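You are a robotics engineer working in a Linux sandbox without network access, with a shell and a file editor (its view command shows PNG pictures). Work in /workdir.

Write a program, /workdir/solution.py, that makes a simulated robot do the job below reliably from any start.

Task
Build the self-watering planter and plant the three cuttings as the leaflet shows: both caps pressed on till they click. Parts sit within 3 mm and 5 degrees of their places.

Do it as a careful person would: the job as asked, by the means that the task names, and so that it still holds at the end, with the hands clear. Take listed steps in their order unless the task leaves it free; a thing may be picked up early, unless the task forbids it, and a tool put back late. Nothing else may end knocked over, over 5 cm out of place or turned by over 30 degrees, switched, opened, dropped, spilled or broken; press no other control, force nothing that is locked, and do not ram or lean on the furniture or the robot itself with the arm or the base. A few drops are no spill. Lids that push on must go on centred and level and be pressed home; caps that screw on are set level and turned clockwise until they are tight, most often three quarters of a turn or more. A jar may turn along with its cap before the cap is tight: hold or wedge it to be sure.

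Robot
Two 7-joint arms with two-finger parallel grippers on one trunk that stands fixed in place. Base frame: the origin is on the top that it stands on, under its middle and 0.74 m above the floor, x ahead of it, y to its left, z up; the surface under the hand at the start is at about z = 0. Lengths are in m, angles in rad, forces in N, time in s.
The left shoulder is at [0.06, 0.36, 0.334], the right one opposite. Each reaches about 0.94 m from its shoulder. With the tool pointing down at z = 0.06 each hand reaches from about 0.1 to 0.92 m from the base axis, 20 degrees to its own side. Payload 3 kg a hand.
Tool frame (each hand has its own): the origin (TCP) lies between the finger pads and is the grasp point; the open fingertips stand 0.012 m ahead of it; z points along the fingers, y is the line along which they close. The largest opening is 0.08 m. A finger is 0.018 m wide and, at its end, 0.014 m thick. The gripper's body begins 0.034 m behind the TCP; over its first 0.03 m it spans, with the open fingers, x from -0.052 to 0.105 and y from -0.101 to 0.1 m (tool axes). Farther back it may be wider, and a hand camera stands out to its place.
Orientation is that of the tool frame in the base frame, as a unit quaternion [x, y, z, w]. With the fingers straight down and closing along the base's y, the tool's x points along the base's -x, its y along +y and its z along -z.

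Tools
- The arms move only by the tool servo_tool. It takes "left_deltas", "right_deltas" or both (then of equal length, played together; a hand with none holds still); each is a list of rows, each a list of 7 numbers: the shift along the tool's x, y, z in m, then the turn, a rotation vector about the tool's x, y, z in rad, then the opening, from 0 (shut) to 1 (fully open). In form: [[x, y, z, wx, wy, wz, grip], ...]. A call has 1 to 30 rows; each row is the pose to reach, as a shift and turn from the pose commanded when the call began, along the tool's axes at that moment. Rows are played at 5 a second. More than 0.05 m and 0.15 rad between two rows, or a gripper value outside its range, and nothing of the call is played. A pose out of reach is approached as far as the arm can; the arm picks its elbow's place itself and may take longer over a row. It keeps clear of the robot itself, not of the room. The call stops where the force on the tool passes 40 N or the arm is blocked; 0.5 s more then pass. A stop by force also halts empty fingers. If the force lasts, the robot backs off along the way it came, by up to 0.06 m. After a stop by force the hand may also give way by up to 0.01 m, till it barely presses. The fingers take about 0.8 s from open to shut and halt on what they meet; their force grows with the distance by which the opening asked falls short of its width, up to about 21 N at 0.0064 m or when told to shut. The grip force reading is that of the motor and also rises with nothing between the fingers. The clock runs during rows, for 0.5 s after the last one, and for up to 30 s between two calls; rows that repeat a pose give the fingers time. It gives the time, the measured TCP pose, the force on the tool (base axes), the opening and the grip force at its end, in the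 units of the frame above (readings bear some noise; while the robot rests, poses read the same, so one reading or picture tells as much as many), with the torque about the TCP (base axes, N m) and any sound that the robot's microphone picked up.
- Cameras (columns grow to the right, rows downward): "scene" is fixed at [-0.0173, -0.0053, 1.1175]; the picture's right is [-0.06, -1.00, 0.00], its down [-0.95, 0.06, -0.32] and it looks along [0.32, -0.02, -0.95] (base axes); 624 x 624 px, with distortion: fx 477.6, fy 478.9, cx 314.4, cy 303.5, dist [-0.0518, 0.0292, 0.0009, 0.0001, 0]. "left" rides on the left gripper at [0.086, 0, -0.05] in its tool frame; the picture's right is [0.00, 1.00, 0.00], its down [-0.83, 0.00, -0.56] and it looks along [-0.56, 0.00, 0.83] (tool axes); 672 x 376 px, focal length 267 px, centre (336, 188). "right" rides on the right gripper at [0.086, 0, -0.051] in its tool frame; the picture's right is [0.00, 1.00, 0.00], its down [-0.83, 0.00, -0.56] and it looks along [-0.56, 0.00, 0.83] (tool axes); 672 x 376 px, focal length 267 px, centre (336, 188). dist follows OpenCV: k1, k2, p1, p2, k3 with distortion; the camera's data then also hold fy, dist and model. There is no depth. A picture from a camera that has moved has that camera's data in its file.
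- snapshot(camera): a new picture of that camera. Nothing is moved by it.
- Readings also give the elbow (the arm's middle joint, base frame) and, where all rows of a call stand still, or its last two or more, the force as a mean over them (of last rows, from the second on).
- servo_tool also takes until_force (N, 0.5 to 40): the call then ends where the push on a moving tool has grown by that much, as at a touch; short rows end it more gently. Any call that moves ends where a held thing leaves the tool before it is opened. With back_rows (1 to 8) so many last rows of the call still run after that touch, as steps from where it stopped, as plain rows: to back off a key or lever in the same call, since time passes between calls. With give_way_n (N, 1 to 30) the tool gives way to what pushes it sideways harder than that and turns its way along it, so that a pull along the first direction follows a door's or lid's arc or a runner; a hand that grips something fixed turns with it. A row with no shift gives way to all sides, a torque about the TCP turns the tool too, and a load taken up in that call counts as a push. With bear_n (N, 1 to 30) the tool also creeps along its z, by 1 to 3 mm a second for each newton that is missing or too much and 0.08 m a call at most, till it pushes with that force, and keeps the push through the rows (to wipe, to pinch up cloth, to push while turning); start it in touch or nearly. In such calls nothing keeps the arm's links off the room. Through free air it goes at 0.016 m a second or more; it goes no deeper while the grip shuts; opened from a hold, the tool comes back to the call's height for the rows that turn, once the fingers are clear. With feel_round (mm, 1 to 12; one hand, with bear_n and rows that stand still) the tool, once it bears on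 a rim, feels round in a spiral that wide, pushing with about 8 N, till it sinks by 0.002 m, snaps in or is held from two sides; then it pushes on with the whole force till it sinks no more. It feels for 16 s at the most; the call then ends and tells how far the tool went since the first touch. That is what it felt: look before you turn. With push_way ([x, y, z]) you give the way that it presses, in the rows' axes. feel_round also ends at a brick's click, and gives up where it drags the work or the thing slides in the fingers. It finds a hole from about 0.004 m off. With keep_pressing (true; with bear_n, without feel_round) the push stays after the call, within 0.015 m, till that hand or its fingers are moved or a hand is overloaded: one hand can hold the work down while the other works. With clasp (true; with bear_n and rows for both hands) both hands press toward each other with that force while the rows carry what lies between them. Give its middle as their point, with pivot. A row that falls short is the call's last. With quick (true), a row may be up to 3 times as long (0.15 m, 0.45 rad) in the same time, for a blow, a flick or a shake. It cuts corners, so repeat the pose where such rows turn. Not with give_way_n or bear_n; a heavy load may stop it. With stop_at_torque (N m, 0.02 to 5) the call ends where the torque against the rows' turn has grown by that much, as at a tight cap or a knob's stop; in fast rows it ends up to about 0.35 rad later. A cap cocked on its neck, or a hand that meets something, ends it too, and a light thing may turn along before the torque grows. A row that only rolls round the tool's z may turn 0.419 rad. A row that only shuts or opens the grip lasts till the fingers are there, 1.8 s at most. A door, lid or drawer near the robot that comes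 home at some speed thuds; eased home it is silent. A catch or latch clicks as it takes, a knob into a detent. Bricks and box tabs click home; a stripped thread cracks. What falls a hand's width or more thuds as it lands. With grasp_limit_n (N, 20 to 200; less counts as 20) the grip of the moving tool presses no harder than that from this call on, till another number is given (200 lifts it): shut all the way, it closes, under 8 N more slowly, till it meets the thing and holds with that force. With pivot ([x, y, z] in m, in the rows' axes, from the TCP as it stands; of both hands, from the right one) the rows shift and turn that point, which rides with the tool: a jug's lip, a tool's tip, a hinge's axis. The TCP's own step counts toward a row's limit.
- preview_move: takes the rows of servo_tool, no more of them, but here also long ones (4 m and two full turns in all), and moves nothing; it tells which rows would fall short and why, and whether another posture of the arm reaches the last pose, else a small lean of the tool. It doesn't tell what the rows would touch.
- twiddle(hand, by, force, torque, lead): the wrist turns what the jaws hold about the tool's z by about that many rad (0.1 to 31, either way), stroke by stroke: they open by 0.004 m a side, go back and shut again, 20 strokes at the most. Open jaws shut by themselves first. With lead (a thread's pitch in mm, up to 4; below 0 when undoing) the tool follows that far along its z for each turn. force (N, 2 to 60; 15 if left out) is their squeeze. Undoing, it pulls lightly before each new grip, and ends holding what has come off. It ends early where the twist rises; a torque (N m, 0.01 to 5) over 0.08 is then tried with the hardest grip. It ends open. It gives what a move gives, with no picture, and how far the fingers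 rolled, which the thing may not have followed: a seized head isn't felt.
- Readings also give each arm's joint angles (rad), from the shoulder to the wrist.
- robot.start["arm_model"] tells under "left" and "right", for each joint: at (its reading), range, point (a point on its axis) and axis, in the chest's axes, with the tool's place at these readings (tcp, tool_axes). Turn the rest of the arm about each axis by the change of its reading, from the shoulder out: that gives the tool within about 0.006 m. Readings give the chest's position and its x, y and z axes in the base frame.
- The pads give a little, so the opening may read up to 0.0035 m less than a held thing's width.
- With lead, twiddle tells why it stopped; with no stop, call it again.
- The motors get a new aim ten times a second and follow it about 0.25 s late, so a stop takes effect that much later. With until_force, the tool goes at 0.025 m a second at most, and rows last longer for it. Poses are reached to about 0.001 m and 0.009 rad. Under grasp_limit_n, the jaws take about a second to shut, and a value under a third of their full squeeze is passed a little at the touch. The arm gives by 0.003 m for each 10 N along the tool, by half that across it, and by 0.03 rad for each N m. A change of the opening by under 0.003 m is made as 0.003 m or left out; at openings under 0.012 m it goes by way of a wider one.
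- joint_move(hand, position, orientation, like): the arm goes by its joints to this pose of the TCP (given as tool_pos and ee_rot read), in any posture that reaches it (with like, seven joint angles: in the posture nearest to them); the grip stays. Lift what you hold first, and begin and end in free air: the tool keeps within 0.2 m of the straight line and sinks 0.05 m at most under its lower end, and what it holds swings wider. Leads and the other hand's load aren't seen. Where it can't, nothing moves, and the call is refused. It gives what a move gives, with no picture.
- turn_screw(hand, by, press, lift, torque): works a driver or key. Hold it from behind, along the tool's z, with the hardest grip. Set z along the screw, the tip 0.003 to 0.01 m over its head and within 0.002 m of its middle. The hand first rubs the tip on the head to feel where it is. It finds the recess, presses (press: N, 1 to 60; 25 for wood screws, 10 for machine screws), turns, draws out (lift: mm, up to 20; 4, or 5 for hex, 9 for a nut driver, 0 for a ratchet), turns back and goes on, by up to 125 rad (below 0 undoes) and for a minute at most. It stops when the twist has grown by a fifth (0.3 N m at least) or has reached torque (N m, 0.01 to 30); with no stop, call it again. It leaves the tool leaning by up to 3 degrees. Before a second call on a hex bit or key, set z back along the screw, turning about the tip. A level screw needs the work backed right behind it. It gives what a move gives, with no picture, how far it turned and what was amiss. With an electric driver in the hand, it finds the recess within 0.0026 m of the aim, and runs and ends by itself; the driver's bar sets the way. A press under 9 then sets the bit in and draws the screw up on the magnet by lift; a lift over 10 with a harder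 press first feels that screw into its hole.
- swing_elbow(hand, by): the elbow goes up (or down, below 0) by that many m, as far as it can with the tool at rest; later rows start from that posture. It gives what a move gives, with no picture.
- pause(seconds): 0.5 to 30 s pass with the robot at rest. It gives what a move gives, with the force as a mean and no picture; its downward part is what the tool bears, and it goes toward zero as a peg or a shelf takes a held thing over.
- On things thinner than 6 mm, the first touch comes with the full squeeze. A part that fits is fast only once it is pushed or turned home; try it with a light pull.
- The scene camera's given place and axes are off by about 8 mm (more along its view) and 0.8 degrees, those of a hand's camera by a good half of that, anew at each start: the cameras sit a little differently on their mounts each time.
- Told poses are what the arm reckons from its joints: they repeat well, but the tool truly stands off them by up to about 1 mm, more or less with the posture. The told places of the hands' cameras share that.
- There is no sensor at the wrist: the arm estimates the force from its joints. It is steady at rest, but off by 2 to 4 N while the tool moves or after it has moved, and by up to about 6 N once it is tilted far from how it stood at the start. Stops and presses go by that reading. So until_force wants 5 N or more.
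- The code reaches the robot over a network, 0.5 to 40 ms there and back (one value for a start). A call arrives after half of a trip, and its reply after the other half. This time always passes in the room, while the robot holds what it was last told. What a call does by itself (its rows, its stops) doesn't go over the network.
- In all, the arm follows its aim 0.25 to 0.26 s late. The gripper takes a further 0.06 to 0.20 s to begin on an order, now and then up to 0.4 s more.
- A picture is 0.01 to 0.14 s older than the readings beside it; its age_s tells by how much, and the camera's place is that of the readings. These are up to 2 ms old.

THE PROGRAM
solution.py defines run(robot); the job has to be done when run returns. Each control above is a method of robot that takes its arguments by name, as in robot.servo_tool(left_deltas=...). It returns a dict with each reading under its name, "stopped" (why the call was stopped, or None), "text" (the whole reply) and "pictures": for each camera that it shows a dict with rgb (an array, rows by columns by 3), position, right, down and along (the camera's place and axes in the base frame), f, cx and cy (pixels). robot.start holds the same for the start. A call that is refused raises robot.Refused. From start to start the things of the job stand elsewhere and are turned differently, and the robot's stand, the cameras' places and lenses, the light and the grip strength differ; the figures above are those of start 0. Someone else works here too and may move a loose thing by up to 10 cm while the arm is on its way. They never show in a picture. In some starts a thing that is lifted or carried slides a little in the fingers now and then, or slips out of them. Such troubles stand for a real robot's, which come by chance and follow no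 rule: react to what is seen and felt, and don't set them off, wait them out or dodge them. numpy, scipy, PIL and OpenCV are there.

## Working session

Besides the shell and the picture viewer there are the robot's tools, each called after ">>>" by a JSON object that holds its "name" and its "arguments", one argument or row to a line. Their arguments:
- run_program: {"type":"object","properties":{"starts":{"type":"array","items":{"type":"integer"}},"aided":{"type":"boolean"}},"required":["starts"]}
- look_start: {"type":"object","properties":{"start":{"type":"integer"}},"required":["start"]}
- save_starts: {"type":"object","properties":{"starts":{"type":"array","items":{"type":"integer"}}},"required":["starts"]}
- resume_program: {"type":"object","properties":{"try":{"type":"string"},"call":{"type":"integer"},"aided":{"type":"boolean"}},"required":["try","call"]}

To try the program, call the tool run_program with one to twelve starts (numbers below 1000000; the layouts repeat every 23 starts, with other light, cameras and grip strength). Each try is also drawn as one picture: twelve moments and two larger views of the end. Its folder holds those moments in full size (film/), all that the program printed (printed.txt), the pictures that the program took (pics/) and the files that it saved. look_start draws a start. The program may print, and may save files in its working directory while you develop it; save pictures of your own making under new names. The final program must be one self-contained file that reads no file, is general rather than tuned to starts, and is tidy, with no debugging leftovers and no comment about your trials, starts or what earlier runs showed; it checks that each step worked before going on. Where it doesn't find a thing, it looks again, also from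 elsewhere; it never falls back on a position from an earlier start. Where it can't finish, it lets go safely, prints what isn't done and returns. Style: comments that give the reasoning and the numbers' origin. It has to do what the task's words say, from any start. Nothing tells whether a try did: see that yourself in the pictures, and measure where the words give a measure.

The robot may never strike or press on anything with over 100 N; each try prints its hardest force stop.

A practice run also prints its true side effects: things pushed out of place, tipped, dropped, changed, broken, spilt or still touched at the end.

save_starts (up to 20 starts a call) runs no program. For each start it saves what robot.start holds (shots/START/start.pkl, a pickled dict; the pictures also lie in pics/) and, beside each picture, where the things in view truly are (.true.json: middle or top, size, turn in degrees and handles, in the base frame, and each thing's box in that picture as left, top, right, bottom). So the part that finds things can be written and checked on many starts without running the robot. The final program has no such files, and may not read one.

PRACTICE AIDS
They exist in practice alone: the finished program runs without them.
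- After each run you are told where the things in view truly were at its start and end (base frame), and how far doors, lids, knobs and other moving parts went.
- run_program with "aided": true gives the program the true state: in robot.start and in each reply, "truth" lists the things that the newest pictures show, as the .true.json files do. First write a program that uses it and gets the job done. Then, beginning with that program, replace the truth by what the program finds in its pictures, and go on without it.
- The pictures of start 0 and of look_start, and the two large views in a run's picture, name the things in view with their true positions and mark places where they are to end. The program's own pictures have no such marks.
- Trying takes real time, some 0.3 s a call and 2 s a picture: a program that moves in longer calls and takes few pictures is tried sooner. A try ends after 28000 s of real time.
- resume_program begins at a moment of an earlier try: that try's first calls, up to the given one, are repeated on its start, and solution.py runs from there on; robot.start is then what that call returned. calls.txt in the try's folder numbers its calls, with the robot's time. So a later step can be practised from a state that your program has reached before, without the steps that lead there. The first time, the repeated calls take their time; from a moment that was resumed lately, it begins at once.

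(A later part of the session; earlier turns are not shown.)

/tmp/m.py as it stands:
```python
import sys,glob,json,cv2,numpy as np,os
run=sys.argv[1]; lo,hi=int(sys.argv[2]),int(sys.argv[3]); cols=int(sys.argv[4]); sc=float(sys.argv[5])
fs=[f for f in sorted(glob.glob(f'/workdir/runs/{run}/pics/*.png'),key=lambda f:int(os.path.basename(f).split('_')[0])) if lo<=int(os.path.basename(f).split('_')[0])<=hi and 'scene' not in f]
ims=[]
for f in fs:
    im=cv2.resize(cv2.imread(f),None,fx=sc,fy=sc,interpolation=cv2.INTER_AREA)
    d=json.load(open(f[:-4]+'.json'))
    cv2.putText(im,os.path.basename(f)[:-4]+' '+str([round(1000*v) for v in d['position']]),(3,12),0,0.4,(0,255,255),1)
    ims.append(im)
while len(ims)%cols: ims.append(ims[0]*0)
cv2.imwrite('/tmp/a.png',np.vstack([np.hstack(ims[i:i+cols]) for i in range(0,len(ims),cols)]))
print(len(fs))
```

>>> {"name": "run_program", "arguments": {
  "starts": [263,264,265,266,267,268,269,270]
}}

```text
start 263: the program ran to its end; ended at 1099 s after 748 calls; force stops 0; side effects: none; picture: runs/051_start263/film.png
truly, at the start (base frame, m): planter deck middle [0.296, 0.505, 0.018], turned 171.0 degrees; wick middle [0.138, -0.114, 0.018], turned -28.0 degrees; inner pot middle [0.181, 0.271, 0.02], turned -84.0 degrees; pothos cutting middle [0.453, 0.108, 0.06], turned 175.0 degrees; inner pot middle [0.411, 0.363, 0.02], turned 9.0 degrees; pothos cutting middle [0.163, 0.098, 0.06], turned -27.0 degrees; wick middle [0.486, -0.04, 0.018], turned 157.0 degrees; inner pot middle [0.436, 0.253, 0.02], turned 113.0 degrees; pothos cutting middle [0.539, -0.292, 0.06], turned -4.0 degrees; gauge tube middle [0.428, 0.05, 0.048], turned 154.0 degrees; gauge float middle [0.197, -0.181,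 0.058], turned -92.0 degrees; cane arch middle [0.38, -0.08, 0.092], turned -92.0 degrees; cane arch middle [0.376, -0.205, 0.092], turned -92.0 degrees; gauge cap middle [0.372, 0.64, 0.015], turned -134.0 degrees; leaflet middle [0.651, 0.123, 0.133], turned -93.0 degrees; planter trough middle [0.295, 0.2, 0.03], turned -90.0 degrees
truly, at the end (base frame, m): planter deck middle [0.295, 0.199, 0.071], turned -90.0 degrees; wick middle [0.287, 0.225, 0.026], turned -72.0 degrees; inner pot middle [0.51, -0.172, 0.02], turned -125.0 degrees; pothos cutting middle [0.453, 0.108, 0.06], turned 175.0 degrees; wick middle [0.287, 0.136, 0.026], turned -169.0 degrees; inner pot middle [0.411, 0.363, 0.02], turned 9.0 degrees; pothos cutting middle [0.163, 0.098, 0.06], turned -27.0 degrees; wick middle [0.288, 0.315, 0.026], turned -99.0 degrees; inner pot middle [0.436, 0.253, 0.02], turned 113.0 degrees; pothos cutting middle [0.539, -0.292, 0.06], turned -4.0 degrees; gauge tube middle [0.428, 0.05, 0.048], turned 154.0 degrees; gauge float middle [0.197, -0.181, 0.058], turned -92.0 degrees; cane arch middle [0.38, -0.08, 0.092], turned -92.0 degrees; cane arch middle [0.376, -0.205, 0.092], turned -92.0 degrees; filler cap middle [0.783, 0.494, 0.015], turned 173.0 degrees; gauge cap middle [0.472, 0.625, 0.015], turned -78.0 degrees
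Trouble: a part slipped out of the left hand.
Trouble: the filler cap is not to be found.
Not done: filler cap, pot, pot, pot, gauge tube, gauge float, gauge cap, cane arch, cane arch, cutting, cutting, cutting.

start 264: the program ran to its end; ended at 1441 s after 930 calls; force stops 0; side effects: none; picture: runs/051_start264/film.png
truly, at the start (base frame, m): planter deck middle [0.42, 0.405, 0.018], turned 2.0 degrees; wick middle [0.335, -0.448, 0.018], turned -128.0 degrees; inner pot middle [0.175, 0.042, 0.02], turned -42.0 degrees; pothos cutting middle [0.057, -0.211, 0.06], turned -64.0 degrees; wick middle [0.431, -0.025, 0.018], turned 76.0 degrees; inner pot middle [0.425, 0.052, 0.02], turned 12.0 degrees; pothos cutting middle [0.584, -0.313, 0.06], turned 101.0 degrees; wick middle [0.4, -0.425, 0.018], turned 79.0 degrees; inner pot middle [0.499, -0.085, 0.02], turned 171.0 degrees; pothos cutting middle [0.322, -0.33, 0.065], turned 10.0 degrees; gauge tube middle [0.505, -0.23, 0.048], turned -138.0 degrees; gauge float middle [0.235, -0.29, 0.058], turned -90.0 degrees; cane arch middle [0.415, -0.183, 0.092], turned -90.0 degrees; cane arch middle [0.415, -0.308, 0.092], turned -90.0 degrees; filler cap middle [0.411, 0.257, 0.01], turned 14.0 degrees; gauge cap middle [0.324, 0.558, 0.015], turned 155.0 degrees
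truly, at the end (base frame, m): planter deck middle [0.295, 0.099, 0.071], turned -90.0 degrees; inner pot middle [0.287, 0.213, 0.06], turned -135.0 degrees; pothos cutting middle [0.285, 0.033, 0.104], turned -90.0 degrees; inner pot middle [0.288, 0.124, 0.06], turned -86.0 degrees; pothos cutting middle [0.286, 0.123, 0.104], turned -90.0 degrees; inner pot middle [0.287, 0.034, 0.06], turned -62.0 degrees; pothos cutting middle [0.286, 0.213, 0.104], turned -90.0 degrees; gauge tube middle [0.268, -0.041, 0.056], turned 109.0 degrees; gauge float middle [0.268, -0.041, 0.065], turned -165.0 degrees; cane arch middle [0.341, 0.204, 0.152], turned -90.0 degrees; cane arch middle [0.341, 0.064, 0.152], turned -90.0 degrees; filler cap middle [0.323, -0.041, 0.077], turned -12.0 degrees; gauge cap middle [0.268, -0.041, 0.114], turned -15.0 degrees
The planter is built and planted.

start 265: the program ran to its end; ended at 1735 s after 1064 calls; force stops 0; side effects: none; picture: runs/051_start265/film.png
truly, at the start (base frame, m): planter deck middle [0.543, 0.412, 0.018], turned 72.0 degrees; wick middle [0.494, -0.19, 0.018], turned 94.0 degrees; inner pot middle [0.413, 0.136, 0.02], turned 47.0 degrees; pothos cutting middle [0.513, -0.381, 0.06], turned -124.0 degrees; wick middle [0.511, -0.145, 0.018], turned 81.0 degrees; inner pot middle [0.449, 0.044, 0.02], turned -97.0 degrees; pothos cutting middle [0.442, -0.117, 0.06], turned -61.0 degrees; wick middle [0.256, -0.195, 0.017], turned 103.0 degrees; inner pot middle [0.133, -0.033, 0.02], turned -47.0 degrees; pothos cutting middle [0.311, -0.49, 0.06], turned 133.0 degrees; gauge tube middle [0.153, -0.248, 0.048], turned -10.0 degrees; gauge float middle [0.235, -0.39, 0.058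], turned -90.0 degrees; cane arch middle [0.415, -0.282, 0.092], turned -90.0 degrees; cane arch middle [0.415, -0.407, 0.092], turned -90.0 degrees; filler cap middle [0.201, 0.421, 0.01], turned 136.0 degrees; gauge cap middle [0.188, 0.124, 0.015], turned 59.0 degrees
truly, at the end (base frame, m): planter deck middle [0.295, 0.0, 0.071], turned -90.0 degrees; inner pot middle [0.288, 0.115, 0.06], turned -32.0 degrees; pothos cutting middle [0.286, 0.022, 0.104], turned -89.0 degrees; inner pot middle [0.287, 0.025, 0.06], turned 179.0 degrees; pothos cutting middle [0.286, 0.113, 0.104], turned -90.0 degrees; inner pot middle [0.286, -0.066, 0.06], turned -118.0 degrees; pothos cutting middle [0.287, -0.068, 0.104], turned -90.0 degrees; gauge tube middle [0.266, -0.14, 0.056], turned 134.0 degrees; gauge float middle [0.265, -0.141, 0.065], turned 166.0 degrees; cane arch middle [0.341, 0.105, 0.152], turned -90.0 degrees; cane arch middle [0.341, -0.035, 0.152], turned 90.0 degrees; filler cap middle [0.323, -0.14, 0.077], turned -71.0 degrees; gauge cap middle [0.266, -0.14, 0.114], turned 62.0 degrees
Trouble: the gauge tube does not go into its place.
The planter is built and planted.

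start 266: the program ran to its end; ended at 1492 s after 975 calls; force stops 0; side effects: none; picture: runs/051_start266/film.png
truly, at the start (base frame, m): planter deck middle [0.316, 0.409, 0.018], turned 7.0 degrees; wick middle [0.137, 0.114, 0.018], turned -69.0 degrees; inner pot middle [0.417, 0.272, 0.02], turned 60.0 degrees; pothos cutting middle [0.321, -0.161, 0.065], turned -20.0 degrees; wick middle [0.189, -0.076, 0.018], turned 165.0 degrees; inner pot middle [0.459, 0.142, 0.02], turned -114.0 degrees; pothos cutting middle [0.087, -0.149, 0.06], turned 136.0 degrees; wick middle [0.118, -0.246, 0.018], turned -86.0 degrees; inner pot middle [0.471, 0.007, 0.02], turned 131.0 degrees; pothos cutting middle [0.52, -0.189, 0.06], turned 87.0 degrees; gauge tube middle [0.304, -0.416, 0.048], turned 53.0 degrees; gauge float middle [0.235, -0.29, 0.058], turned -90.0 degrees; cane arch middle [0.415, -0.183, 0.092], turned -90.0 degrees; cane arch middle [0.415, -0.308, 0.092], turned -90.0 degrees; filler cap middle [0.335, 0.572, 0.01], turned -152.0 degrees; gauge cap middle [0.075, 0.171, 0.015], turned -71.0 degrees
truly, at the end (base frame, m): planter deck middle [0.295, 0.1, 0.071], turned -90.0 degrees; wick middle [0.287, 0.215, 0.026], turned 41.0 degrees; inner pot middle [0.288, 0.215, 0.06], turned 22.0 degrees; pothos cutting middle [0.286, 0.213, 0.104], turned -90.0 degrees; wick middle [0.287, 0.125, 0.026], turned -112.0 degrees; inner pot middle [0.287, 0.125, 0.06], turned -168.0 degrees; pothos cutting middle [0.286, 0.033, 0.104], turned -89.0 degrees; inner pot middle [0.288, 0.035, 0.06], turned -102.0 degrees; pothos cutting middle [0.286, 0.124, 0.104], turned -90.0 degrees; gauge tube middle [0.267, -0.04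, 0.056], turned 28.0 degrees; cane arch middle [0.341, 0.205, 0.152], turned -90.0 degrees; cane arch middle [0.341, 0.065, 0.152], turned -90.0 degrees; filler cap middle [0.324, -0.04, 0.077], turned 141.0 degrees; gauge cap middle [0.267, -0.04, 0.114], turned 67.0 degrees
Trouble: something is not where it was.
The planter is built and planted.

start 267: the program ran to its end; ended at 1338 s after 858 calls; force stops 0; side effects: none; picture: runs/051_start267/film.png
truly, at the start (base frame, m): planter deck middle [0.323, 0.431, 0.018], turned -10.0 degrees; wick middle [0.022, -0.166, 0.018], turned -90.0 degrees; inner pot middle [0.455, 0.263, 0.02], turned 178.0 degrees; pothos cutting middle [0.075, -0.152, 0.06], turned -73.0 degrees; wick middle [0.603, -0.277, 0.018], turned 158.0 degrees; inner pot middle [0.416, 0.124, 0.02], turned -166.0 degrees; pothos cutting middle [0.524, -0.218, 0.06], turned -110.0 degrees; wick middle [0.106, -0.03, 0.018], turned 138.0 degrees; inner pot middle [0.466, 0.031, 0.02], turned -51.0 degrees; pothos cutting middle [0.416, -0.064, 0.06], turned -179.0 degrees; gauge tube middle [0.425, -0.385, 0.048], turned 71.0 degrees; gauge float middle [0.241, -0.277, 0.058], turned -90.0 degrees; cane arch middle [0.421, -0.169, 0.092], turned -90.0 degrees; cane arch middle [0.421, -0.294, 0.092], turned -90.0 degrees; filler cap middle [0.284, 0.63, 0.01], turned -115.0 degrees; gauge cap middle [0.193, 0.591, 0.015], turned -20.0 degrees
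truly, at the end (base frame, m): planter deck middle [0.295, 0.101, 0.071], turned -90.0 degrees; inner pot middle [0.287, 0.036, 0.06], turned 81.0 degrees; pothos cutting middle [0.286, 0.034, 0.104], turned -89.0 degrees; inner pot middle [0.286, 0.216, 0.06], turned 169.0 degrees; pothos cutting middle [0.287, 0.123, 0.104], turned -90.0 degrees; inner pot middle [0.287, 0.126, 0.06], turned -159.0 degrees; pothos cutting middle [0.286, 0.214, 0.104], turned -90.0 degrees; gauge tube middle [0.267, -0.04, 0.056], turned 106.0 degrees; gauge float middle [0.267, -0.039, 0.065], turned -1.0 degrees; cane arch middle [0.34, 0.206, 0.152], turned -90.0 degrees; cane arch middle [0.341, 0.066, 0.152], turned -90.0 degrees; filler cap middle [0.323, -0.039, 0.077], turned 100.0 degrees; gauge cap middle [0.267, -0.04, 0.114], turned 15.0 degrees
The planter is built and planted.

start 268: the program ran to its end; ended at 1435 s after 887 calls; force stops 0; side effects: none; picture: runs/051_start268/film.png
truly, at the start (base frame, m): planter deck middle [0.483, 0.095, 0.018], turned -172.0 degrees; wick middle [0.198, -0.238, 0.018], turned 33.0 degrees; inner pot middle [0.453, -0.043, 0.02], turned 106.0 degrees; pothos cutting middle [0.23, -0.74, 0.06], turned -142.0 degrees; wick middle [0.441, -0.369, 0.018], turned 106.0 degrees; inner pot middle [0.242, 0.039, 0.02], turned 30.0 degrees; pothos cutting middle [0.122, -0.644, 0.06], turned 59.0 degrees; inner pot middle [0.472, -0.299, 0.02], turned 166.0 degrees; pothos cutting middle [0.501, -0.728, 0.06], turned 10.0 degrees; gauge tube middle [0.129, -0.508, 0.048], turned 40.0 degrees; gauge float middle [0.256, -0.586, 0.058], turned -86.0 degrees; cane arch middle [0.429, -0.467, 0.092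], turned -86.0 degrees; cane arch middle [0.437, -0.591, 0.092], turned -86.0 degrees; filler cap middle [0.244, 0.326, 0.01], turned 179.0 degrees; gauge cap middle [0.134, 0.124, 0.015], turned 111.0 degrees; planter trough middle [0.295, -0.2, 0.03], turned -90.0 degrees
truly, at the end (base frame, m): planter deck middle [0.295, -0.2, 0.071], turned -90.0 degrees; inner pot middle [0.288, -0.175, 0.06], turned -170.0 degrees; pothos cutting middle [0.286, -0.266, 0.104], turned -90.0 degrees; inner pot middle [0.288, -0.085, 0.06], turned -24.0 degrees; pothos cutting middle [0.286, -0.086, 0.104], turned -90.0 degrees; inner pot middle [0.288, -0.265, 0.06], turned -92.0 degrees; pothos cutting middle [0.287, -0.178, 0.104], turned -90.0 degrees; gauge tube middle [0.267, -0.34, 0.056], turned 118.0 degrees; gauge float middle [0.268, -0.34, 0.065], turned -40.0 degrees; cane arch middle [0.341, -0.095, 0.152], turned -90.0 degrees; cane arch middle [0.341, -0.236, 0.152], turned -90.0 degrees; filler cap middle [0.323, -0.34, 0.077], turned -124.0 degrees; gauge cap middle [0.267, -0.34, 0.114], turned -78.0 degrees
The planter is built and planted.

start 269: the program ran to its end; ended at 1324 s after 837 calls; force stops 0; side effects: none; picture: runs/051_start269/film.png
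truly, at the start (base frame, m): planter deck middle [0.417, 0.424, 0.018], turned -178.0 degrees; wick middle [0.134, 0.103, 0.018], turned 107.0 degrees; inner pot middle [0.423, 0.244, 0.02], turned 128.0 degrees; pothos cutting middle [0.507, -0.367, 0.06], turned -110.0 degrees; wick middle [0.388, -0.403, 0.018], turned 123.0 degrees; inner pot middle [0.503, -0.112, 0.02], turned 158.0 degrees; pothos cutting middle [0.566, -0.237, 0.06], turned 99.0 degrees; wick middle [0.168, 0.078, 0.018], turned -36.0 degrees; inner pot middle [0.49, 0.06, 0.02], turned 135.0 degrees; pothos cutting middle [0.338, -0.461, 0.06], turned 163.0 degrees; gauge tube middle [0.151, -0.231, 0.048], turned -94.0 degrees; gauge float middle [0.225, -0.275, 0.058], turned -90.0 degrees; cane arch middle [0.406, -0.169, 0.092], turned -90.0 degrees; cane arch middle [0.405, -0.294, 0.092], turned -90.0 degrees; filler cap middle [0.203, 0.406, 0.01], turned 5.0 degrees; gauge cap middle [0.152, 0.239, 0.015], turned 122.0 degrees
truly, at the end (base frame, m): planter deck middle [0.294, 0.099, 0.071], turned -90.0 degrees; inner pot middle [0.286, 0.214, 0.06], turned 134.0 degrees; pothos cutting middle [0.285, 0.122, 0.104], turned -89.0 degrees; inner pot middle [0.286, 0.034, 0.06], turned -74.0 degrees; pothos cutting middle [0.286, 0.214, 0.104], turned -90.0 degrees; inner pot middle [0.286, 0.125, 0.06], turned 57.0 degrees; pothos cutting middle [0.285, 0.033, 0.104], turned -89.0 degrees; gauge tube middle [0.267, -0.041, 0.056], turned -64.0 degrees; gauge float middle [0.267, -0.04, 0.065], turned -129.0 degrees; cane arch middle [0.34, 0.204, 0.152], turned -90.0 degrees; cane arch middle [0.34, 0.064, 0.152], turned -90.0 degrees; filler cap middle [0.323, -0.041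, 0.077], turned -173.0 degrees; gauge cap middle [0.267, -0.041, 0.114], turned -35.0 degrees
The planter is built and planted.

start 270: the program ran to its end; ended at 1780 s after 1095 calls; force stops 1, the hardest at 41 N; side effects: none; picture: runs/051_start270/film.png
truly, at the start (base frame, m): planter deck middle [0.478, 0.175, 0.018], turned 4.0 degrees; wick middle [0.495, -0.199, 0.018], turned -27.0 degrees; inner pot middle [0.138, 0.0, 0.02], turned -128.0 degrees; pothos cutting middle [0.537, -0.5, 0.06], turned 146.0 degrees; wick middle [0.528, -0.172, 0.018], turned 89.0 degrees; inner pot middle [0.42, -0.162, 0.02], turned -7.0 degrees; pothos cutting middle [0.327, -0.635, 0.06], turned 171.0 degrees; inner pot middle [0.11, -0.16, 0.02], turned -131.0 degrees; pothos cutting middle [0.485, -0.327, 0.06], turned 29.0 degrees; cane arch middle [0.415, -0.382, 0.092], turned -90.0 degrees; cane arch middle [0.415, -0.507, 0.092], turned -90.0 degrees; filler cap middle [0.409, 0.291, 0.01], turned 36.0 degrees; gauge cap middle [0.136, 0.168, 0.015], turned 60.0 degrees; leaflet middle [0.661, -0.176, 0.133], turned -89.0 degrees; parts board middle [0.33, -0.445, 0.015], turned -90.0 degrees; planter trough middle [0.295, -0.1, 0.03], turned -90.0 degrees
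truly, at the end (base frame, m): planter deck middle [0.294, -0.101, 0.071], turned -90.0 degrees; inner pot middle [0.285, 0.014, 0.06], turned -48.0 degrees; pothos cutting middle [0.286, -0.167, 0.104], turned -90.0 degrees; inner pot middle [0.286, -0.077, 0.06], turned -66.0 degrees; pothos cutting middle [0.285, -0.079, 0.104], turned -90.0 degrees; inner pot middle [0.286, -0.165, 0.06], turned -55.0 degrees; pothos cutting middle [0.285, 0.012, 0.104], turned -89.0 degrees; gauge tube middle [0.266, -0.241, 0.056], turned -137.0 degrees; gauge float middle [0.266, -0.241, 0.065], turned 137.0 degrees; cane arch middle [0.34, 0.004, 0.152], turned 90.0 degrees; cane arch middle [0.342, -0.136, 0.153], turned -90.0 degrees; filler cap middle [0.322, -0.241, 0.077], turned -105.0 degrees; gauge cap middle [0.266, -0.241, 0.114], turned -90.0 degrees
Trouble: a part slipped out of the right hand.
Trouble: a part slipped out of the right hand.
Trouble: a part slipped out of the right hand.
The planter is built and planted.
```

```bash
cd /workdir; awk '{printf "%s:%s:%s ", $1,$2,substr($4,1,2)} END {print ""}' runs/051_start263/calls.txt | tr ' ' '\n' | sed -n '330,470p' | tr '\n' ' '; ./py /tmp/m.py 051_start263 400 520 5 0.48
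```

```text
330:477.2:jo 331:478.3:se 332:479.8:se 333:479.9:sn 334:481.1:se 335:484.0:se 336:484.0:sn 337:485.2:se 338:486.2:se 339:487.9:se 340:490.0:se 341:492.1:se 342:494.2:se 343:496.3:se 344:496.3:sn 345:497.9:se 346:504.2:jo 347:506.3:se 348:507.8:jo 349:509.6:jo 350:511.3:jo 351:512.1:jo 352:513.2:se 353:513.2:sn 354:514.5:se 355:514.5:sn 356:515.7:se 357:518.6:se 358:518.6:sn 359:521.0:se 360:522.7:se 361:522.7:sn 362:524.3:se 363:527.8:jo 364:529.2:jo 365:531.4:jo 366:532.5:se 367:534.0:se 368:534.0:sn 369:535.3:se 370:538.4:se 371:538.4:sn 372:539.6:se 373:541.3:se 374:543.0:se 375:545.2:se 376:547.4:se 377:549.5:se 378:551.6:se 379:551.6:sn 380:553.1:se 381:566.0:jo 382:567.4:jo 383:569.1:jo 384:571.6:se 385:572.8:jo 386:574.5:jo 387:576.9:jo 388:578.6:jo 389:580.3:jo 390:581.4:se 391:581.4:sn 392:582.8:se 393:582.8:sn 394:584.0:se 395:586.9:se 396:586.9:sn 397:589.2:se 398:590.9:se 399:590.9:sn 400:592.4:se 401:594.8:jo 402:597.0:jo 403:598.6:jo 404:599.8:se 405:601.3:se 406:601.3:sn 407:602.5:se 408:603.1:se 409:603.2:sn 410:604.3:se 411:605.2:se 412:607.0:se 413:608.3:se 414:610.4:se 415:612.5:se 416:613.8:se 417:613.8:sn 418:615.4:se 419:632.3:jo 420:634.2:jo 421:636.0:jo 422:638.0:se 423:640.1:jo 424:642.4:jo 425:643.5:se 426:643.5:sn 427:644.9:se 428:644.9:sn 429:646.1:se 430:649.0:se 431:649.0:sn 432:651.5:se 433:653.2:se 434:653.2:sn 435:654.8:se 436:656.3:jo 437:657.7:jo 438:658.8:se 439:660.3:se 440:660.3:sn 441:661.5:se 442:662.5:se 443:662.5:sn 444:663.6:se 445:664.5:se 446:666.2:se 447:667.5:se 448:669.8:se 449:671.9:se 450:673.2:se 451:673.2:sn 452:674.8:se 453:677.9:jo 454:679.3:jo 455:680.4:se 456:680.4:sn 457:682.6:se 458:684.2:jo 459:686.4:jo 460:688.1:jo 461:689.2:se 462:689.2:sn 463:690.6:se 464:690.6:sn 465:691.9:se 466:694.8:se 467:694.8:sn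 468:697.2:se 469:698.9:se 470:698.9:sn 23
```

View /tmp/a.png

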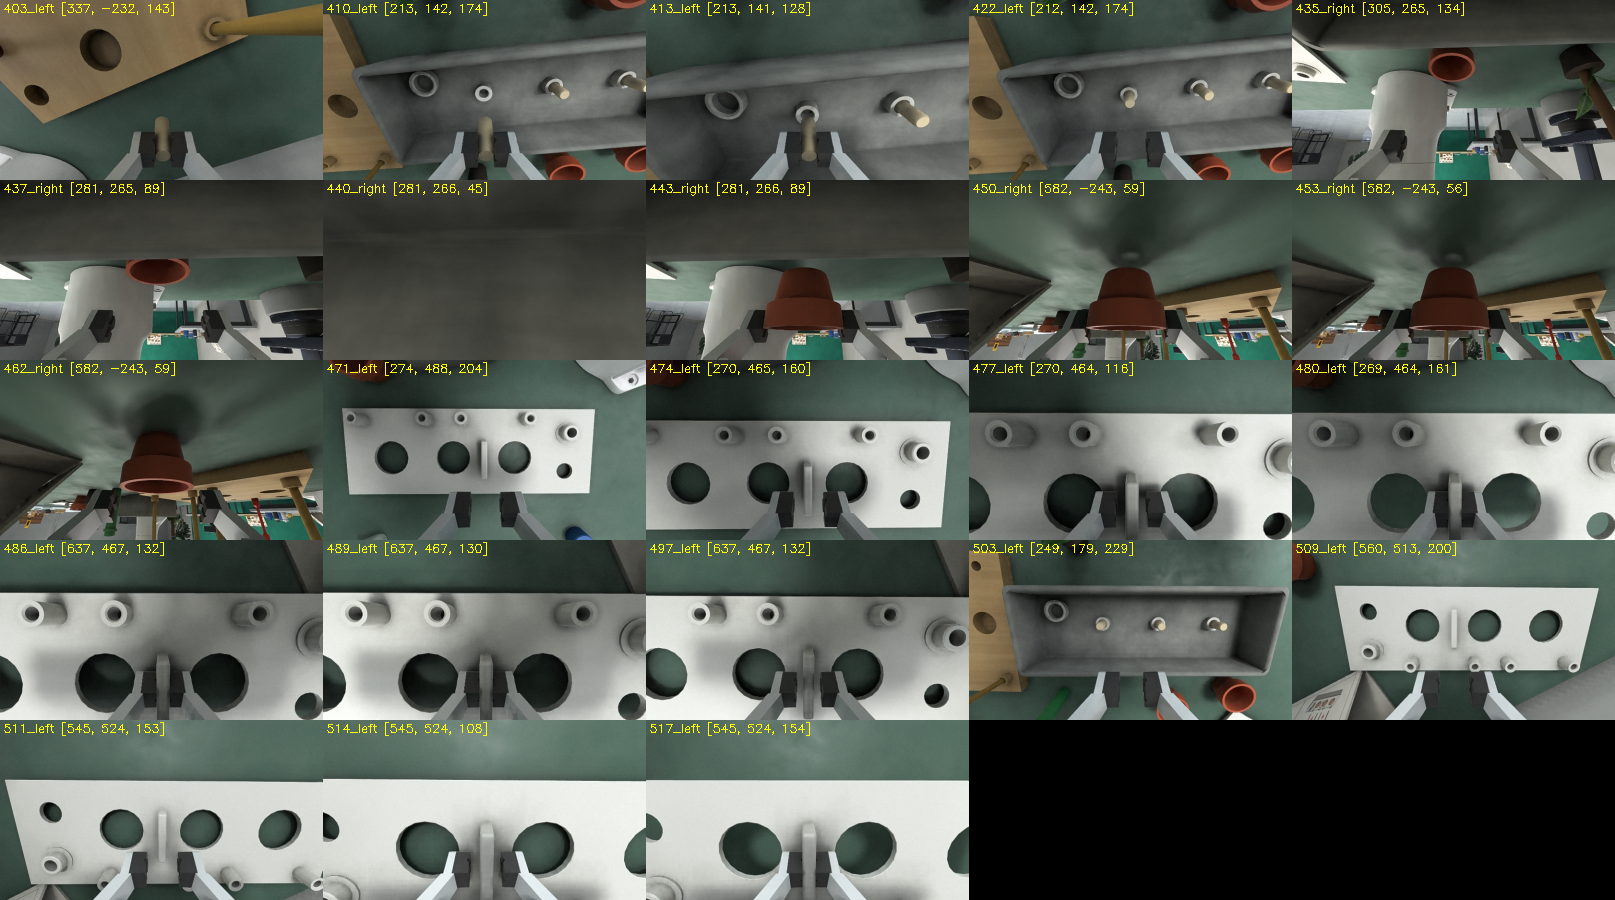

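View /workdir/runs/051_start263/film.png

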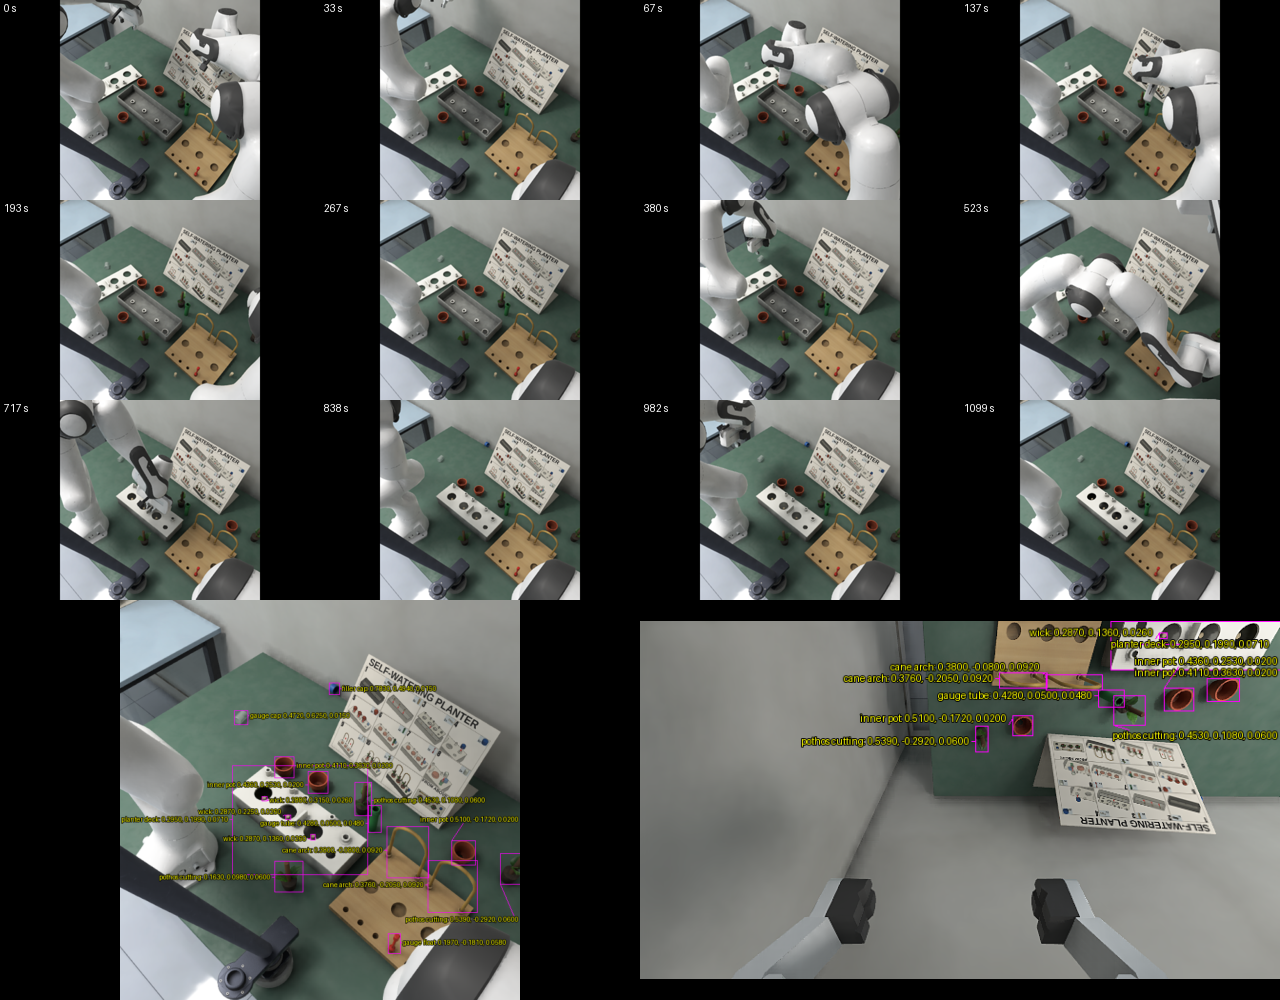

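```bash
cd /workdir && awk '{printf "%s:%s:%s ", $1,$2,substr($4,1,2)} END {print ""}' runs/051_start263/calls.txt | tr ' ' '\n' | sed -n '486,540p' | tr '\n' ' '; ./py /tmp/m.py 051_start263 530 660 5 0.48
```

```text
486:720.5:se 487:720.5:sn 488:722.0:se 489:726.2:se 490:727.9:jo 491:729.7:jo 492:732.1:jo 493:733.2:se 494:733.2:sn 495:734.6:se 496:734.6:sn 497:735.9:se 498:739.5:se 499:739.5:sn 500:741.9:se 501:743.6:se 502:743.7:sn 503:745.2:se 504:747.4:jo 505:748.8:jo 506:750.2:jo 507:751.3:se 508:753.9:jo 509:755.0:se 510:755.0:sn 511:757.6:jo 512:758.7:se 513:758.7:sn 514:760.9:jo 515:762.4:jo 516:763.5:se 517:763.5:sn 518:765.5:jo 519:767.0:jo 520:768.1:se 521:768.1:sn 522:770.2:jo 523:771.9:jo 524:773.6:jo 525:775.4:jo 526:776.5:se 527:776.5:sn 528:778.9:jo 529:780.0:se 530:780.0:sn 531:782.7:jo 532:783.8:se 533:783.9:sn 534:786.2:jo 535:787.3:se 536:787.3:sn 537:790.2:jo 538:791.3:se 539:791.3:sn 540:793.4:jo 25
```

View /tmp/a.png

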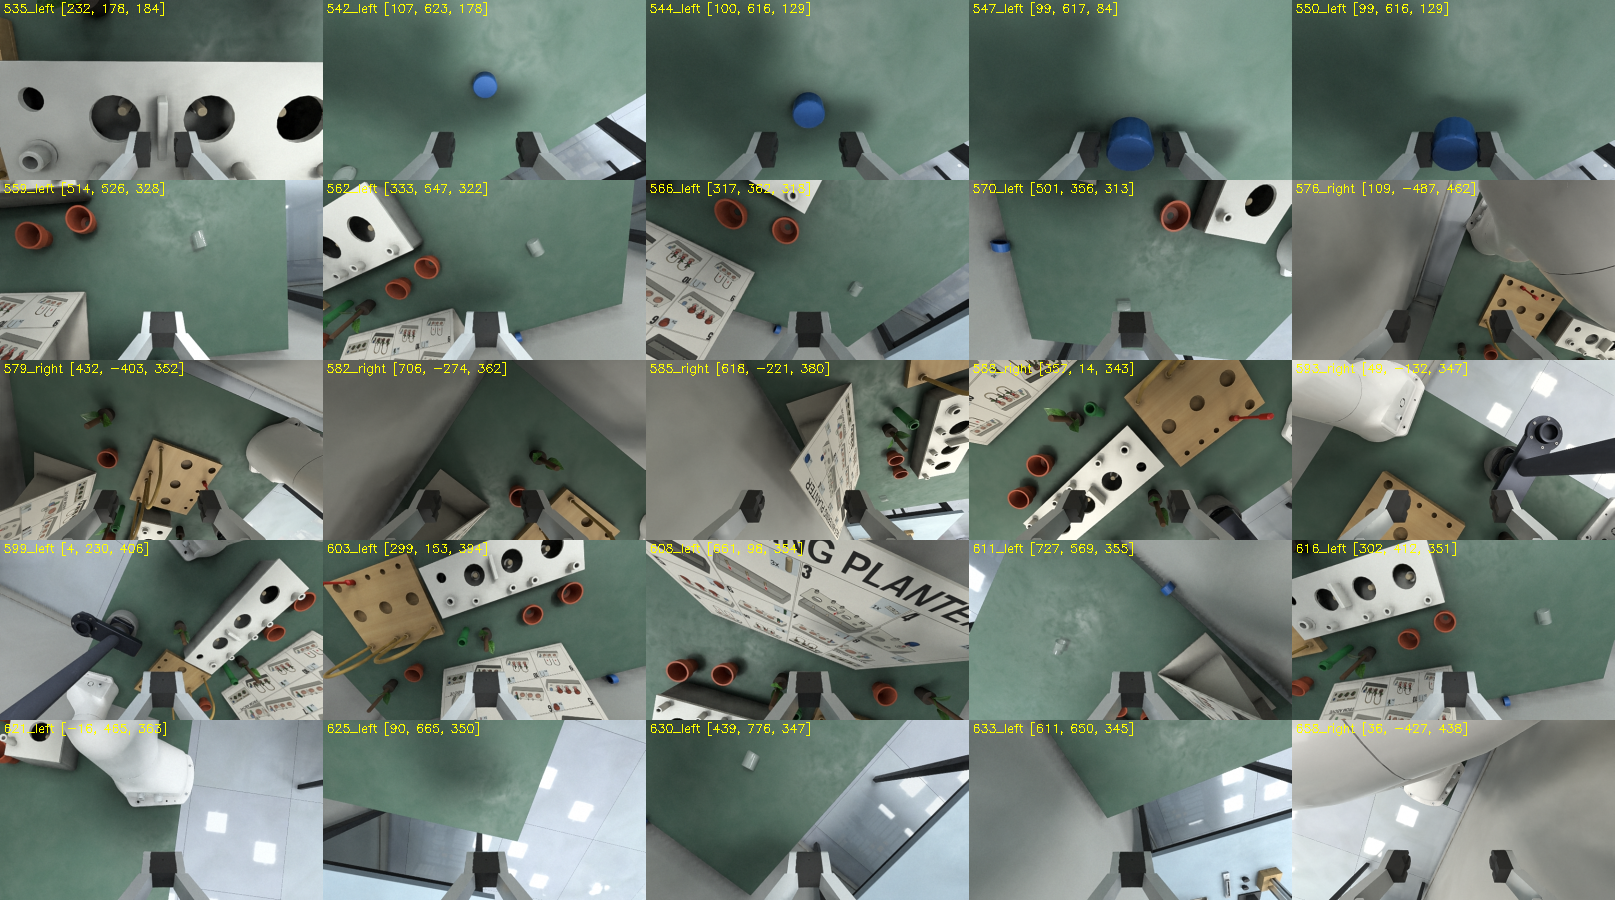

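```bash
cd /workdir && cat src/f_find.py | grep -v "# DEV"
```

```text
# ----------------------------------------------------------------------------- finding things

def set_gains(arm, views):
    """Sets the camera's gains by the table. Its dull green fills a quarter of the views at least,
    and only a few small things are greener, whatever the camera's cast."""
    pixels = np.vstack([cv2.blur(view.rgb.astype(np.float32), (4, 4))[::4, ::4].reshape(-1, 3) for view in views])
    tones = np.log(pixels + DARK) @ TONES
    green = tones[np.argsort(tones[:, 1])[len(tones) // 30:len(tones) // 8]]
    table = (np.abs(tones - np.median(green, 0)) < [1, 0.09, 0.12]).all(1)
    arm.gains = (TABLE_RGB / np.median(pixels[table], 0)).astype(np.float32)


class Evidence:
    """What the views say of a colour at each point of a lattice over an area of the table: up to
    1 for each view that shows it there, down to -1 for each that shows just what the map has behind
    that point. Views in which the map's things or the robot hide the point have no say."""

    STEP = np.array([3, 3, 6]) * MM

    def __init__(self, views, colour, things, table, area, height=0.2):
        self.corner = np.r_[area[0], 0.003]
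        size = np.ceil((np.r_[area[1], height] - self.corner) / self.STEP).astype(int)
        self.votes, self.voters = np.zeros((2, *size[::-1]), np.float32)
        xs, ys = np.arange(size[0], dtype=np.float32), np.arange(size[1], dtype=np.float32)[:, None]
        for view in views:
            depths, backdrop, borders = view.backdrop(things, table)
            say = view.likeness(colour) - backdrop * (colour != "table")
            say[borders & (say > 0)] *= 0.5     # where two colours blur, they may pass for a third
            layers = np.dstack([say, depths + 0.002])
            lens = np.array([[view.focal, 0, view.centre[0]], [0, view.focal, view.centre[1]], [0, 0, 1]])
            to_pixels = lens @ (inverse(view.pose) @ pose_of(self.corner, np.diag(self.STEP)))[:3]
            for level in range(size[2]):
                warp = np.c_[to_pixels[:, :2], to_pixels[:, 2:] @ [level, 1]].astype(np.float32)
                said, limit = cv2.split(cv2.warpPerspective(
                    layers, warp, tuple(size[:2]), flags=cv2.WARP_INVERSE_MAP | cv2.INTER_NEAREST))
                depth = warp[2, 0] * xs + (warp[2, 1] * ys + warp[2, 2])
                seen = (depth > 0.03) & (depth < limit)
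                self.votes[level] += said * seen
                self.voters[level] += seen

    def at(self, poses, points):
        """The votes and the voters at a thing's points, in a row for each of its poses. Outside
        the lattice all speaks against it."""
        points = points @ poses[:, :3, :3].swapaxes(1, 2) + poses[:, None, :3, 3]
        cells = np.moveaxis((points - self.corner) / self.STEP, -1, 0)[::-1]
        cells[0] = cells[0].clip(0)
        return (map_coordinates(self.votes, cells, order=1, cval=-1),
                map_coordinates(self.voters, cells, order=1, cval=2))

    def merits(self, poses, probes, halo=()):
        """For each pose the mean say at the probes, less what speaks for the colour in the halo.
        What few views see counts for less. Only upright things stand in holes, so for any other
        pose what no view sees counts against it."""
        votes, voters = self.at(poses, probes)
        merits = (votes / (voters + 0.7) - 0.4 * (voters < 0.5) * (poses[:, 2, 2:3] < 0.98)).mean(1)
        if len(halo):
            votes, voters = self.at(poses, halo)
            merits -= (votes.clip(0) / (voters + 0.7)).mean(1)
        return merits

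    def best_points(self, count, random):
        """Points drawn from those with the best say."""
        say = self.votes / (self.voters + 1.5)
        cells = np.argwhere(say >= say.max() - 0.4 * abs(say.max()))
        return self.corner + cells[random.integers(len(cells), size=count), ::-1] * self.STEP


def table_edges(views):
    """The corners of the table (least and greatest x and y), as far as the views show it."""
    area = np.array([[-0.1, -1.2], [1.2, 1.2]])
    evidence = Evidence(views, "table", [], area, area, 0.004)
    green = (evidence.votes[0] > 0.4 * np.maximum(evidence.voters[0], 1)).astype(np.uint8)
    cells = np.argwhere(cv2.morphologyEx(green, cv2.MORPH_OPEN, np.ones((15, 15))))[:, ::-1]
    if not len(cells):
        raise Trouble("the table is not to be seen")
    corners = area[0] + np.array([cells.min(0), cells.max(0)]) * Evidence.STEP[:2]
    corners[0, 0] = min(corners[0, 0], -0.03)       # the near edge lies behind the robot's feet
    return corners


def search(shape, evidence, random, count=6000):
    """The poses of the shape that the evidence bears out best, and how well each.

    A candidate is the x and y of its middle, its height over the table, and its heading, tilt
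    and spin. Heights and tilts below 0 count as 0: most things stand upright on the table, so any
    other pose has to be borne out a little better. What is not picked up is always upright, and
    the leaflet faces the robot.
    """
    def poses_of(draws):
        lift, tilt = draws[:, [2, 4]].clip(0, [0.2, 0.3 if shape is DECK else np.pi]).T * bool(shape.grips)
        heading = 0.7 * np.sin(draws[:, 3]) - np.pi / 2 if shape is LEAFLET else draws[:, 3]
        poses = turns_about(2, heading) @ turns_about(1, tilt) @ turns_about(2, draws[:, 5] * (tilt > 0))
        lowest = (poses[:, 2, :3] @ shape.corners.T).min(1)
        return moved(poses, np.c_[draws[:, :2] - poses[:, :2, :3] @ shape.middle, lift - lowest])

    def merits(draws):
        return evidence.merits(poses_of(draws), shape.probes, shape.halo) - 0.04 * (draws[:, [2, 4]] > 0).sum(1)

    # Each first candidate has one of its probes on a point with a good say.
    draws = np.c_[np.zeros((count, 3)), random.uniform(-np.pi, np.pi, (count, 3))]
    draws[::4, 4:6 if shape is ARCH else 5] = np.pi / 2       # on its side; an arch then lies flat
    draws[:, 4] *= bool(shape.grips) and shape is not DECK
    poses = poses_of(draws)
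    probes = shape.probes[random.integers(len(shape.probes), size=count), :, None]
    draws[:, :3] = evidence.best_points(count, random) - (poses[:, :3, :3] @ probes)[..., 0] - poses[:, :3, 3]
    draws[random.uniform(size=count) < 0.6, 2] = -0.01
    merit = merits(draws)
    changes = np.r_[np.full(3, 0.002 + 0.1 * shape.extent), 0.15 if shape.large else 0.3, 0.2, 0.3]
    for generation in range(12):
        # At about the same spot, the best few of each height and tilt stay, so that rivals live on.
        keep, crowd = [], max(4 - generation // 2, 1)
        for k in np.argsort(-merit):
            alike = ((np.linalg.norm(draws[keep, :2] - draws[k, :2], axis=1) < shape.extent)
                     & (np.abs(draws[keep, 2:5:2].clip(0) - draws[k, 2:5:2].clip(0)) < [0.02, 0.5]).all(1))
            keep += [k] * bool(alike.sum() < crowd)
            if len(keep) >= 8 * crowd:
                break
        changed = draws[keep, None] + 0.8 ** generation * changes * random.normal(size=(len(keep), 50, 6))
        if shape.extent > 0.045:    # a long thing fits nearly as well when it is slid along itself
            slides = 0.7 * shape.extent * random.uniform(-1, 1, (len(keep), 20, 1))
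            changed[:, 30:] = draws[keep, None]
            changed[:, 30:, :3] += poses_of(draws[keep])[:, None, :3, 0 if shape.large else 2] * slides
        changed[:, 0] = draws[keep]
        changed[draws[keep, 4] <= 0, :, 4] = 0
        found = merits(changed.reshape(-1, 6)).reshape(len(keep), -1)
        draws, merit = changed[np.arange(len(keep)), found.argmax(1)], found.max(1)
    best = [k for k in np.argsort(-merit)[:5] if merit[k] > max(merit.max() - 0.15, 0.12)]
    return zip(poses_of(draws)[best], merit[best])


def settle(thing, views, others):
    """Fits a thing that is roughly found to its edges. Returns the share of them that is there."""
    free = bool(thing.shape.grips)
    for reach in (0.01, 0.005) if thing.shape.large else (0.005,):
        spin = reach / max(thing.shape.extent, 0.02)
        spread = np.r_[reach, reach, free * np.array([0.003, 0.05, 0.05]), spin]
        support = align(thing, views, others, spread, reach)[0]
    # What is nearly upright, or nearly on the table, is taken to be so, unless that fits clearly worse.
    askew = -1, None
    if tilt_of(thing.pose) < 0.15:
        askew = support - 0.12, thing.pose
        thing.pose = moved(thing.set_down(thing.middle * [1, 1, 0], True), thing.bottom * UP)
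    # A tall, thin thing's outline tells little of its height. If it reaches into the board, it stands in a recess.
    sunk = thing.standing and thing.bottom < (BOARD_TOP - 4) * MM and any(
        np.abs(placed(inverse(other.pose), thing.middle)[:2]).max() < 0.115 for other in others if other.shape is BOARD)
    resting = sunk or thing.bottom < 0.0025
    thing.pose = moved(thing.pose, resting * (sunk * RECESS_FLOOR * MM - thing.bottom) * UP)
    spread = [0.002, 0.002, 0.002 * (not resting), 0, 0, 0.05 * (thing.shape.turns or not thing.standing)]
    plain = align(thing, views, others, spread, 0.003)[0], thing.pose
    support, thing.pose = plain if plain[0] > askew[0] else askew
    return support


def twins_of(shape, pose):
    """The poses that colour alone does not tell from this one."""
    twists = (turns_about(2, np.arange(4) * np.pi / 2) if shape is BOARD else
              turns_about(2, [0, np.pi]) if shape in (TROUGH, DECK) else
              turns_about(0, [0] if shape in (LEAFLET, ARCH, CUTTING) else [0, np.pi]))
    return pose @ moved(twists, shape.middle) @ pose_of(-shape.middle)


def spin_by_leaves(cutting, views, others, table):
    leaves = Evidence(views, "leaf", others, table, cutting.middle[:2] + [[-0.08], [0.08]])
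    blades = np.vstack([piece.skin for piece in CUTTING.pieces if piece.colour == "leaf"])
    spun = cutting.pose @ turns_about(2, np.arange(90) * 4 * DEG)
    cutting.pose = spun[leaves.merits(spun, blades).argmax()]


def mouth_shown(cap, views, others):
    """A cap's outline is nearly the same either way round, but its closed end is plain and its mouth
    has a rim, 4 mm wide. What lies within that is some 30 % darker in the blue cap. In the clear one
    it has some 3 % more red to its green, whether the light makes it brighter or darker. Above 0 if
    the views show such a rim where this pose has the mouth, below 0 if they show none."""
    tone, contrast = (1, 0.026) if cap.shape is GAUGE_CAP else (0, -0.3)
    inner, rim = (placed(cap.pose, ring(cap.shape.radius - inset * MM, [0, 0, 0], 60)) for inset in (8.5, 2.5))
    steps, weights = [0.0], [0.005]
    for view in views:
        facing = unit(cap.pose[:3, 3] - view.pose[:3, 3]) @ cap.pose[:3, 2]
        seen = view.sees(rim, others)
        if facing > 0.12 and seen.any():
            within, outside = view.sample(view.tones, view.pixels(np.array([inner[seen], rim[seen]])))[..., tone]
            steps.append((np.median(within - outside) / contrast).clip(-0.75, 1.5) - 0.5)
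            weights.append(facing ** 2 * seen.mean())
    return np.average(steps, weights=weights)


def collar_shown(tube, views, others):
    """The tube's ends differ by little more than its collar. How well the views show the tube's
    colour where this pose has the collar stand out from its outline; from -0.5 to 0.5."""
    brim, fits = ring(12.6 * MM, 84 * MM * UP, 120), [0.5] * 5
    for view in views:
        enter, leave = TUBE.pieces[0].span(placed(inverse(tube.pose), view.pose[:3, 3]), brim)
        points = placed(tube.pose, brim[leave < enter])
        pixels = view.pixels(points[view.sees(points, others)])
        fits += list(view.sample(view.likeness(TUBE.colour), pixels[None])[0]) if len(pixels) else []
    return np.mean(fits) - 0.5


def calibrate(trough, views):
    """Measures the trough, and how far each camera stands off its told place, in views of the
    trough from several sides. Which way round it stands shows only now."""
    arms, trials = list({view.arm: None for view in views}), []
    for pose in twins_of(TROUGH, trough.pose):
        trough.pose, supports = pose, []
        for arm in arms:
            arm.camera_error = np.eye(4)
        for shift, reach, both in ((0.006, 0.016, False), (0.003, 0.008, False), (0.002, 0.003, True)):
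            supports = [align(trough, [view for view in views if both or view.arm is arm], [],
                              [shift, shift, 0, 0, 0, 0.02], reach, calibrate=arm)[0] for arm in arms]
        trials.append((min(supports), trough.pose, [arm.camera_error for arm in arms]))
    support, trough.pose, errors = max(trials, key=lambda trial: trial[0])
    for arm, error in zip(arms, errors):
        arm.camera_error = error
    return support


def find(shape, views, things, table, area, random, likely=None):
    """A thing of this shape that the views show in the area and that is not among the things on
    the map; or None. Both its colour and its edges have to be there. Against a pose that is
    likely beforehand, any other has to fit much better."""
    height = 0.03 if shape is LEAFLET else max(shape.height + 0.08, 0.15)
    # In a dim picture the deck could pass for the trough that it covers.
    behind = [thing for thing in things if (shape, thing.shape) != (DECK, TROUGH)]
    evidence = Evidence(views, shape.colour, behind, table, area, height)
    best, best_merit = None, 0.8
    # A wick's ends are alike; the other three cannot stand on their heads.
    candidates = [(twin, merit) for pose, merit in search(shape, evidence, random) for twin in twins_of(shape, pose)
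                  if twin[2, 2] > -0.7 or shape not in (WICK, ARCH, CUTTING, FLOAT)]
    if likely is not None:
        candidates.append((likely, evidence.merits(likely[None], shape.probes, shape.halo)[0] + 0.15))
    for pose, merit in candidates:
        thing = Thing(shape, pose)
        if shape is CUTTING:
            spin_by_leaves(thing, views, things, table)
        # A thing is rather upright than on its side, and rather so than upside down.
        whole = 2 * merit + settle(thing, views, things) + 0.05 * thing.pose[2, 2]
        if shape in CAPS:
            whole += 0.26 * mouth_shown(thing, views, things)
        if shape is TUBE:
            whole += 0.6 * collar_shown(thing, views, things)
        if whole > best_merit:
            best, best_merit = thing, whole
    if best:
        # From afar, only plain cases are taken for sure. Leaves and the clear cap's mouth need a close look.
        best.sure = (best_merit > 1.3 and tilt_of(best.pose) < 0.01 and best.bottom < 0.025
                     and shape not in (CUTTING, GAUGE_CAP))
    return best
```

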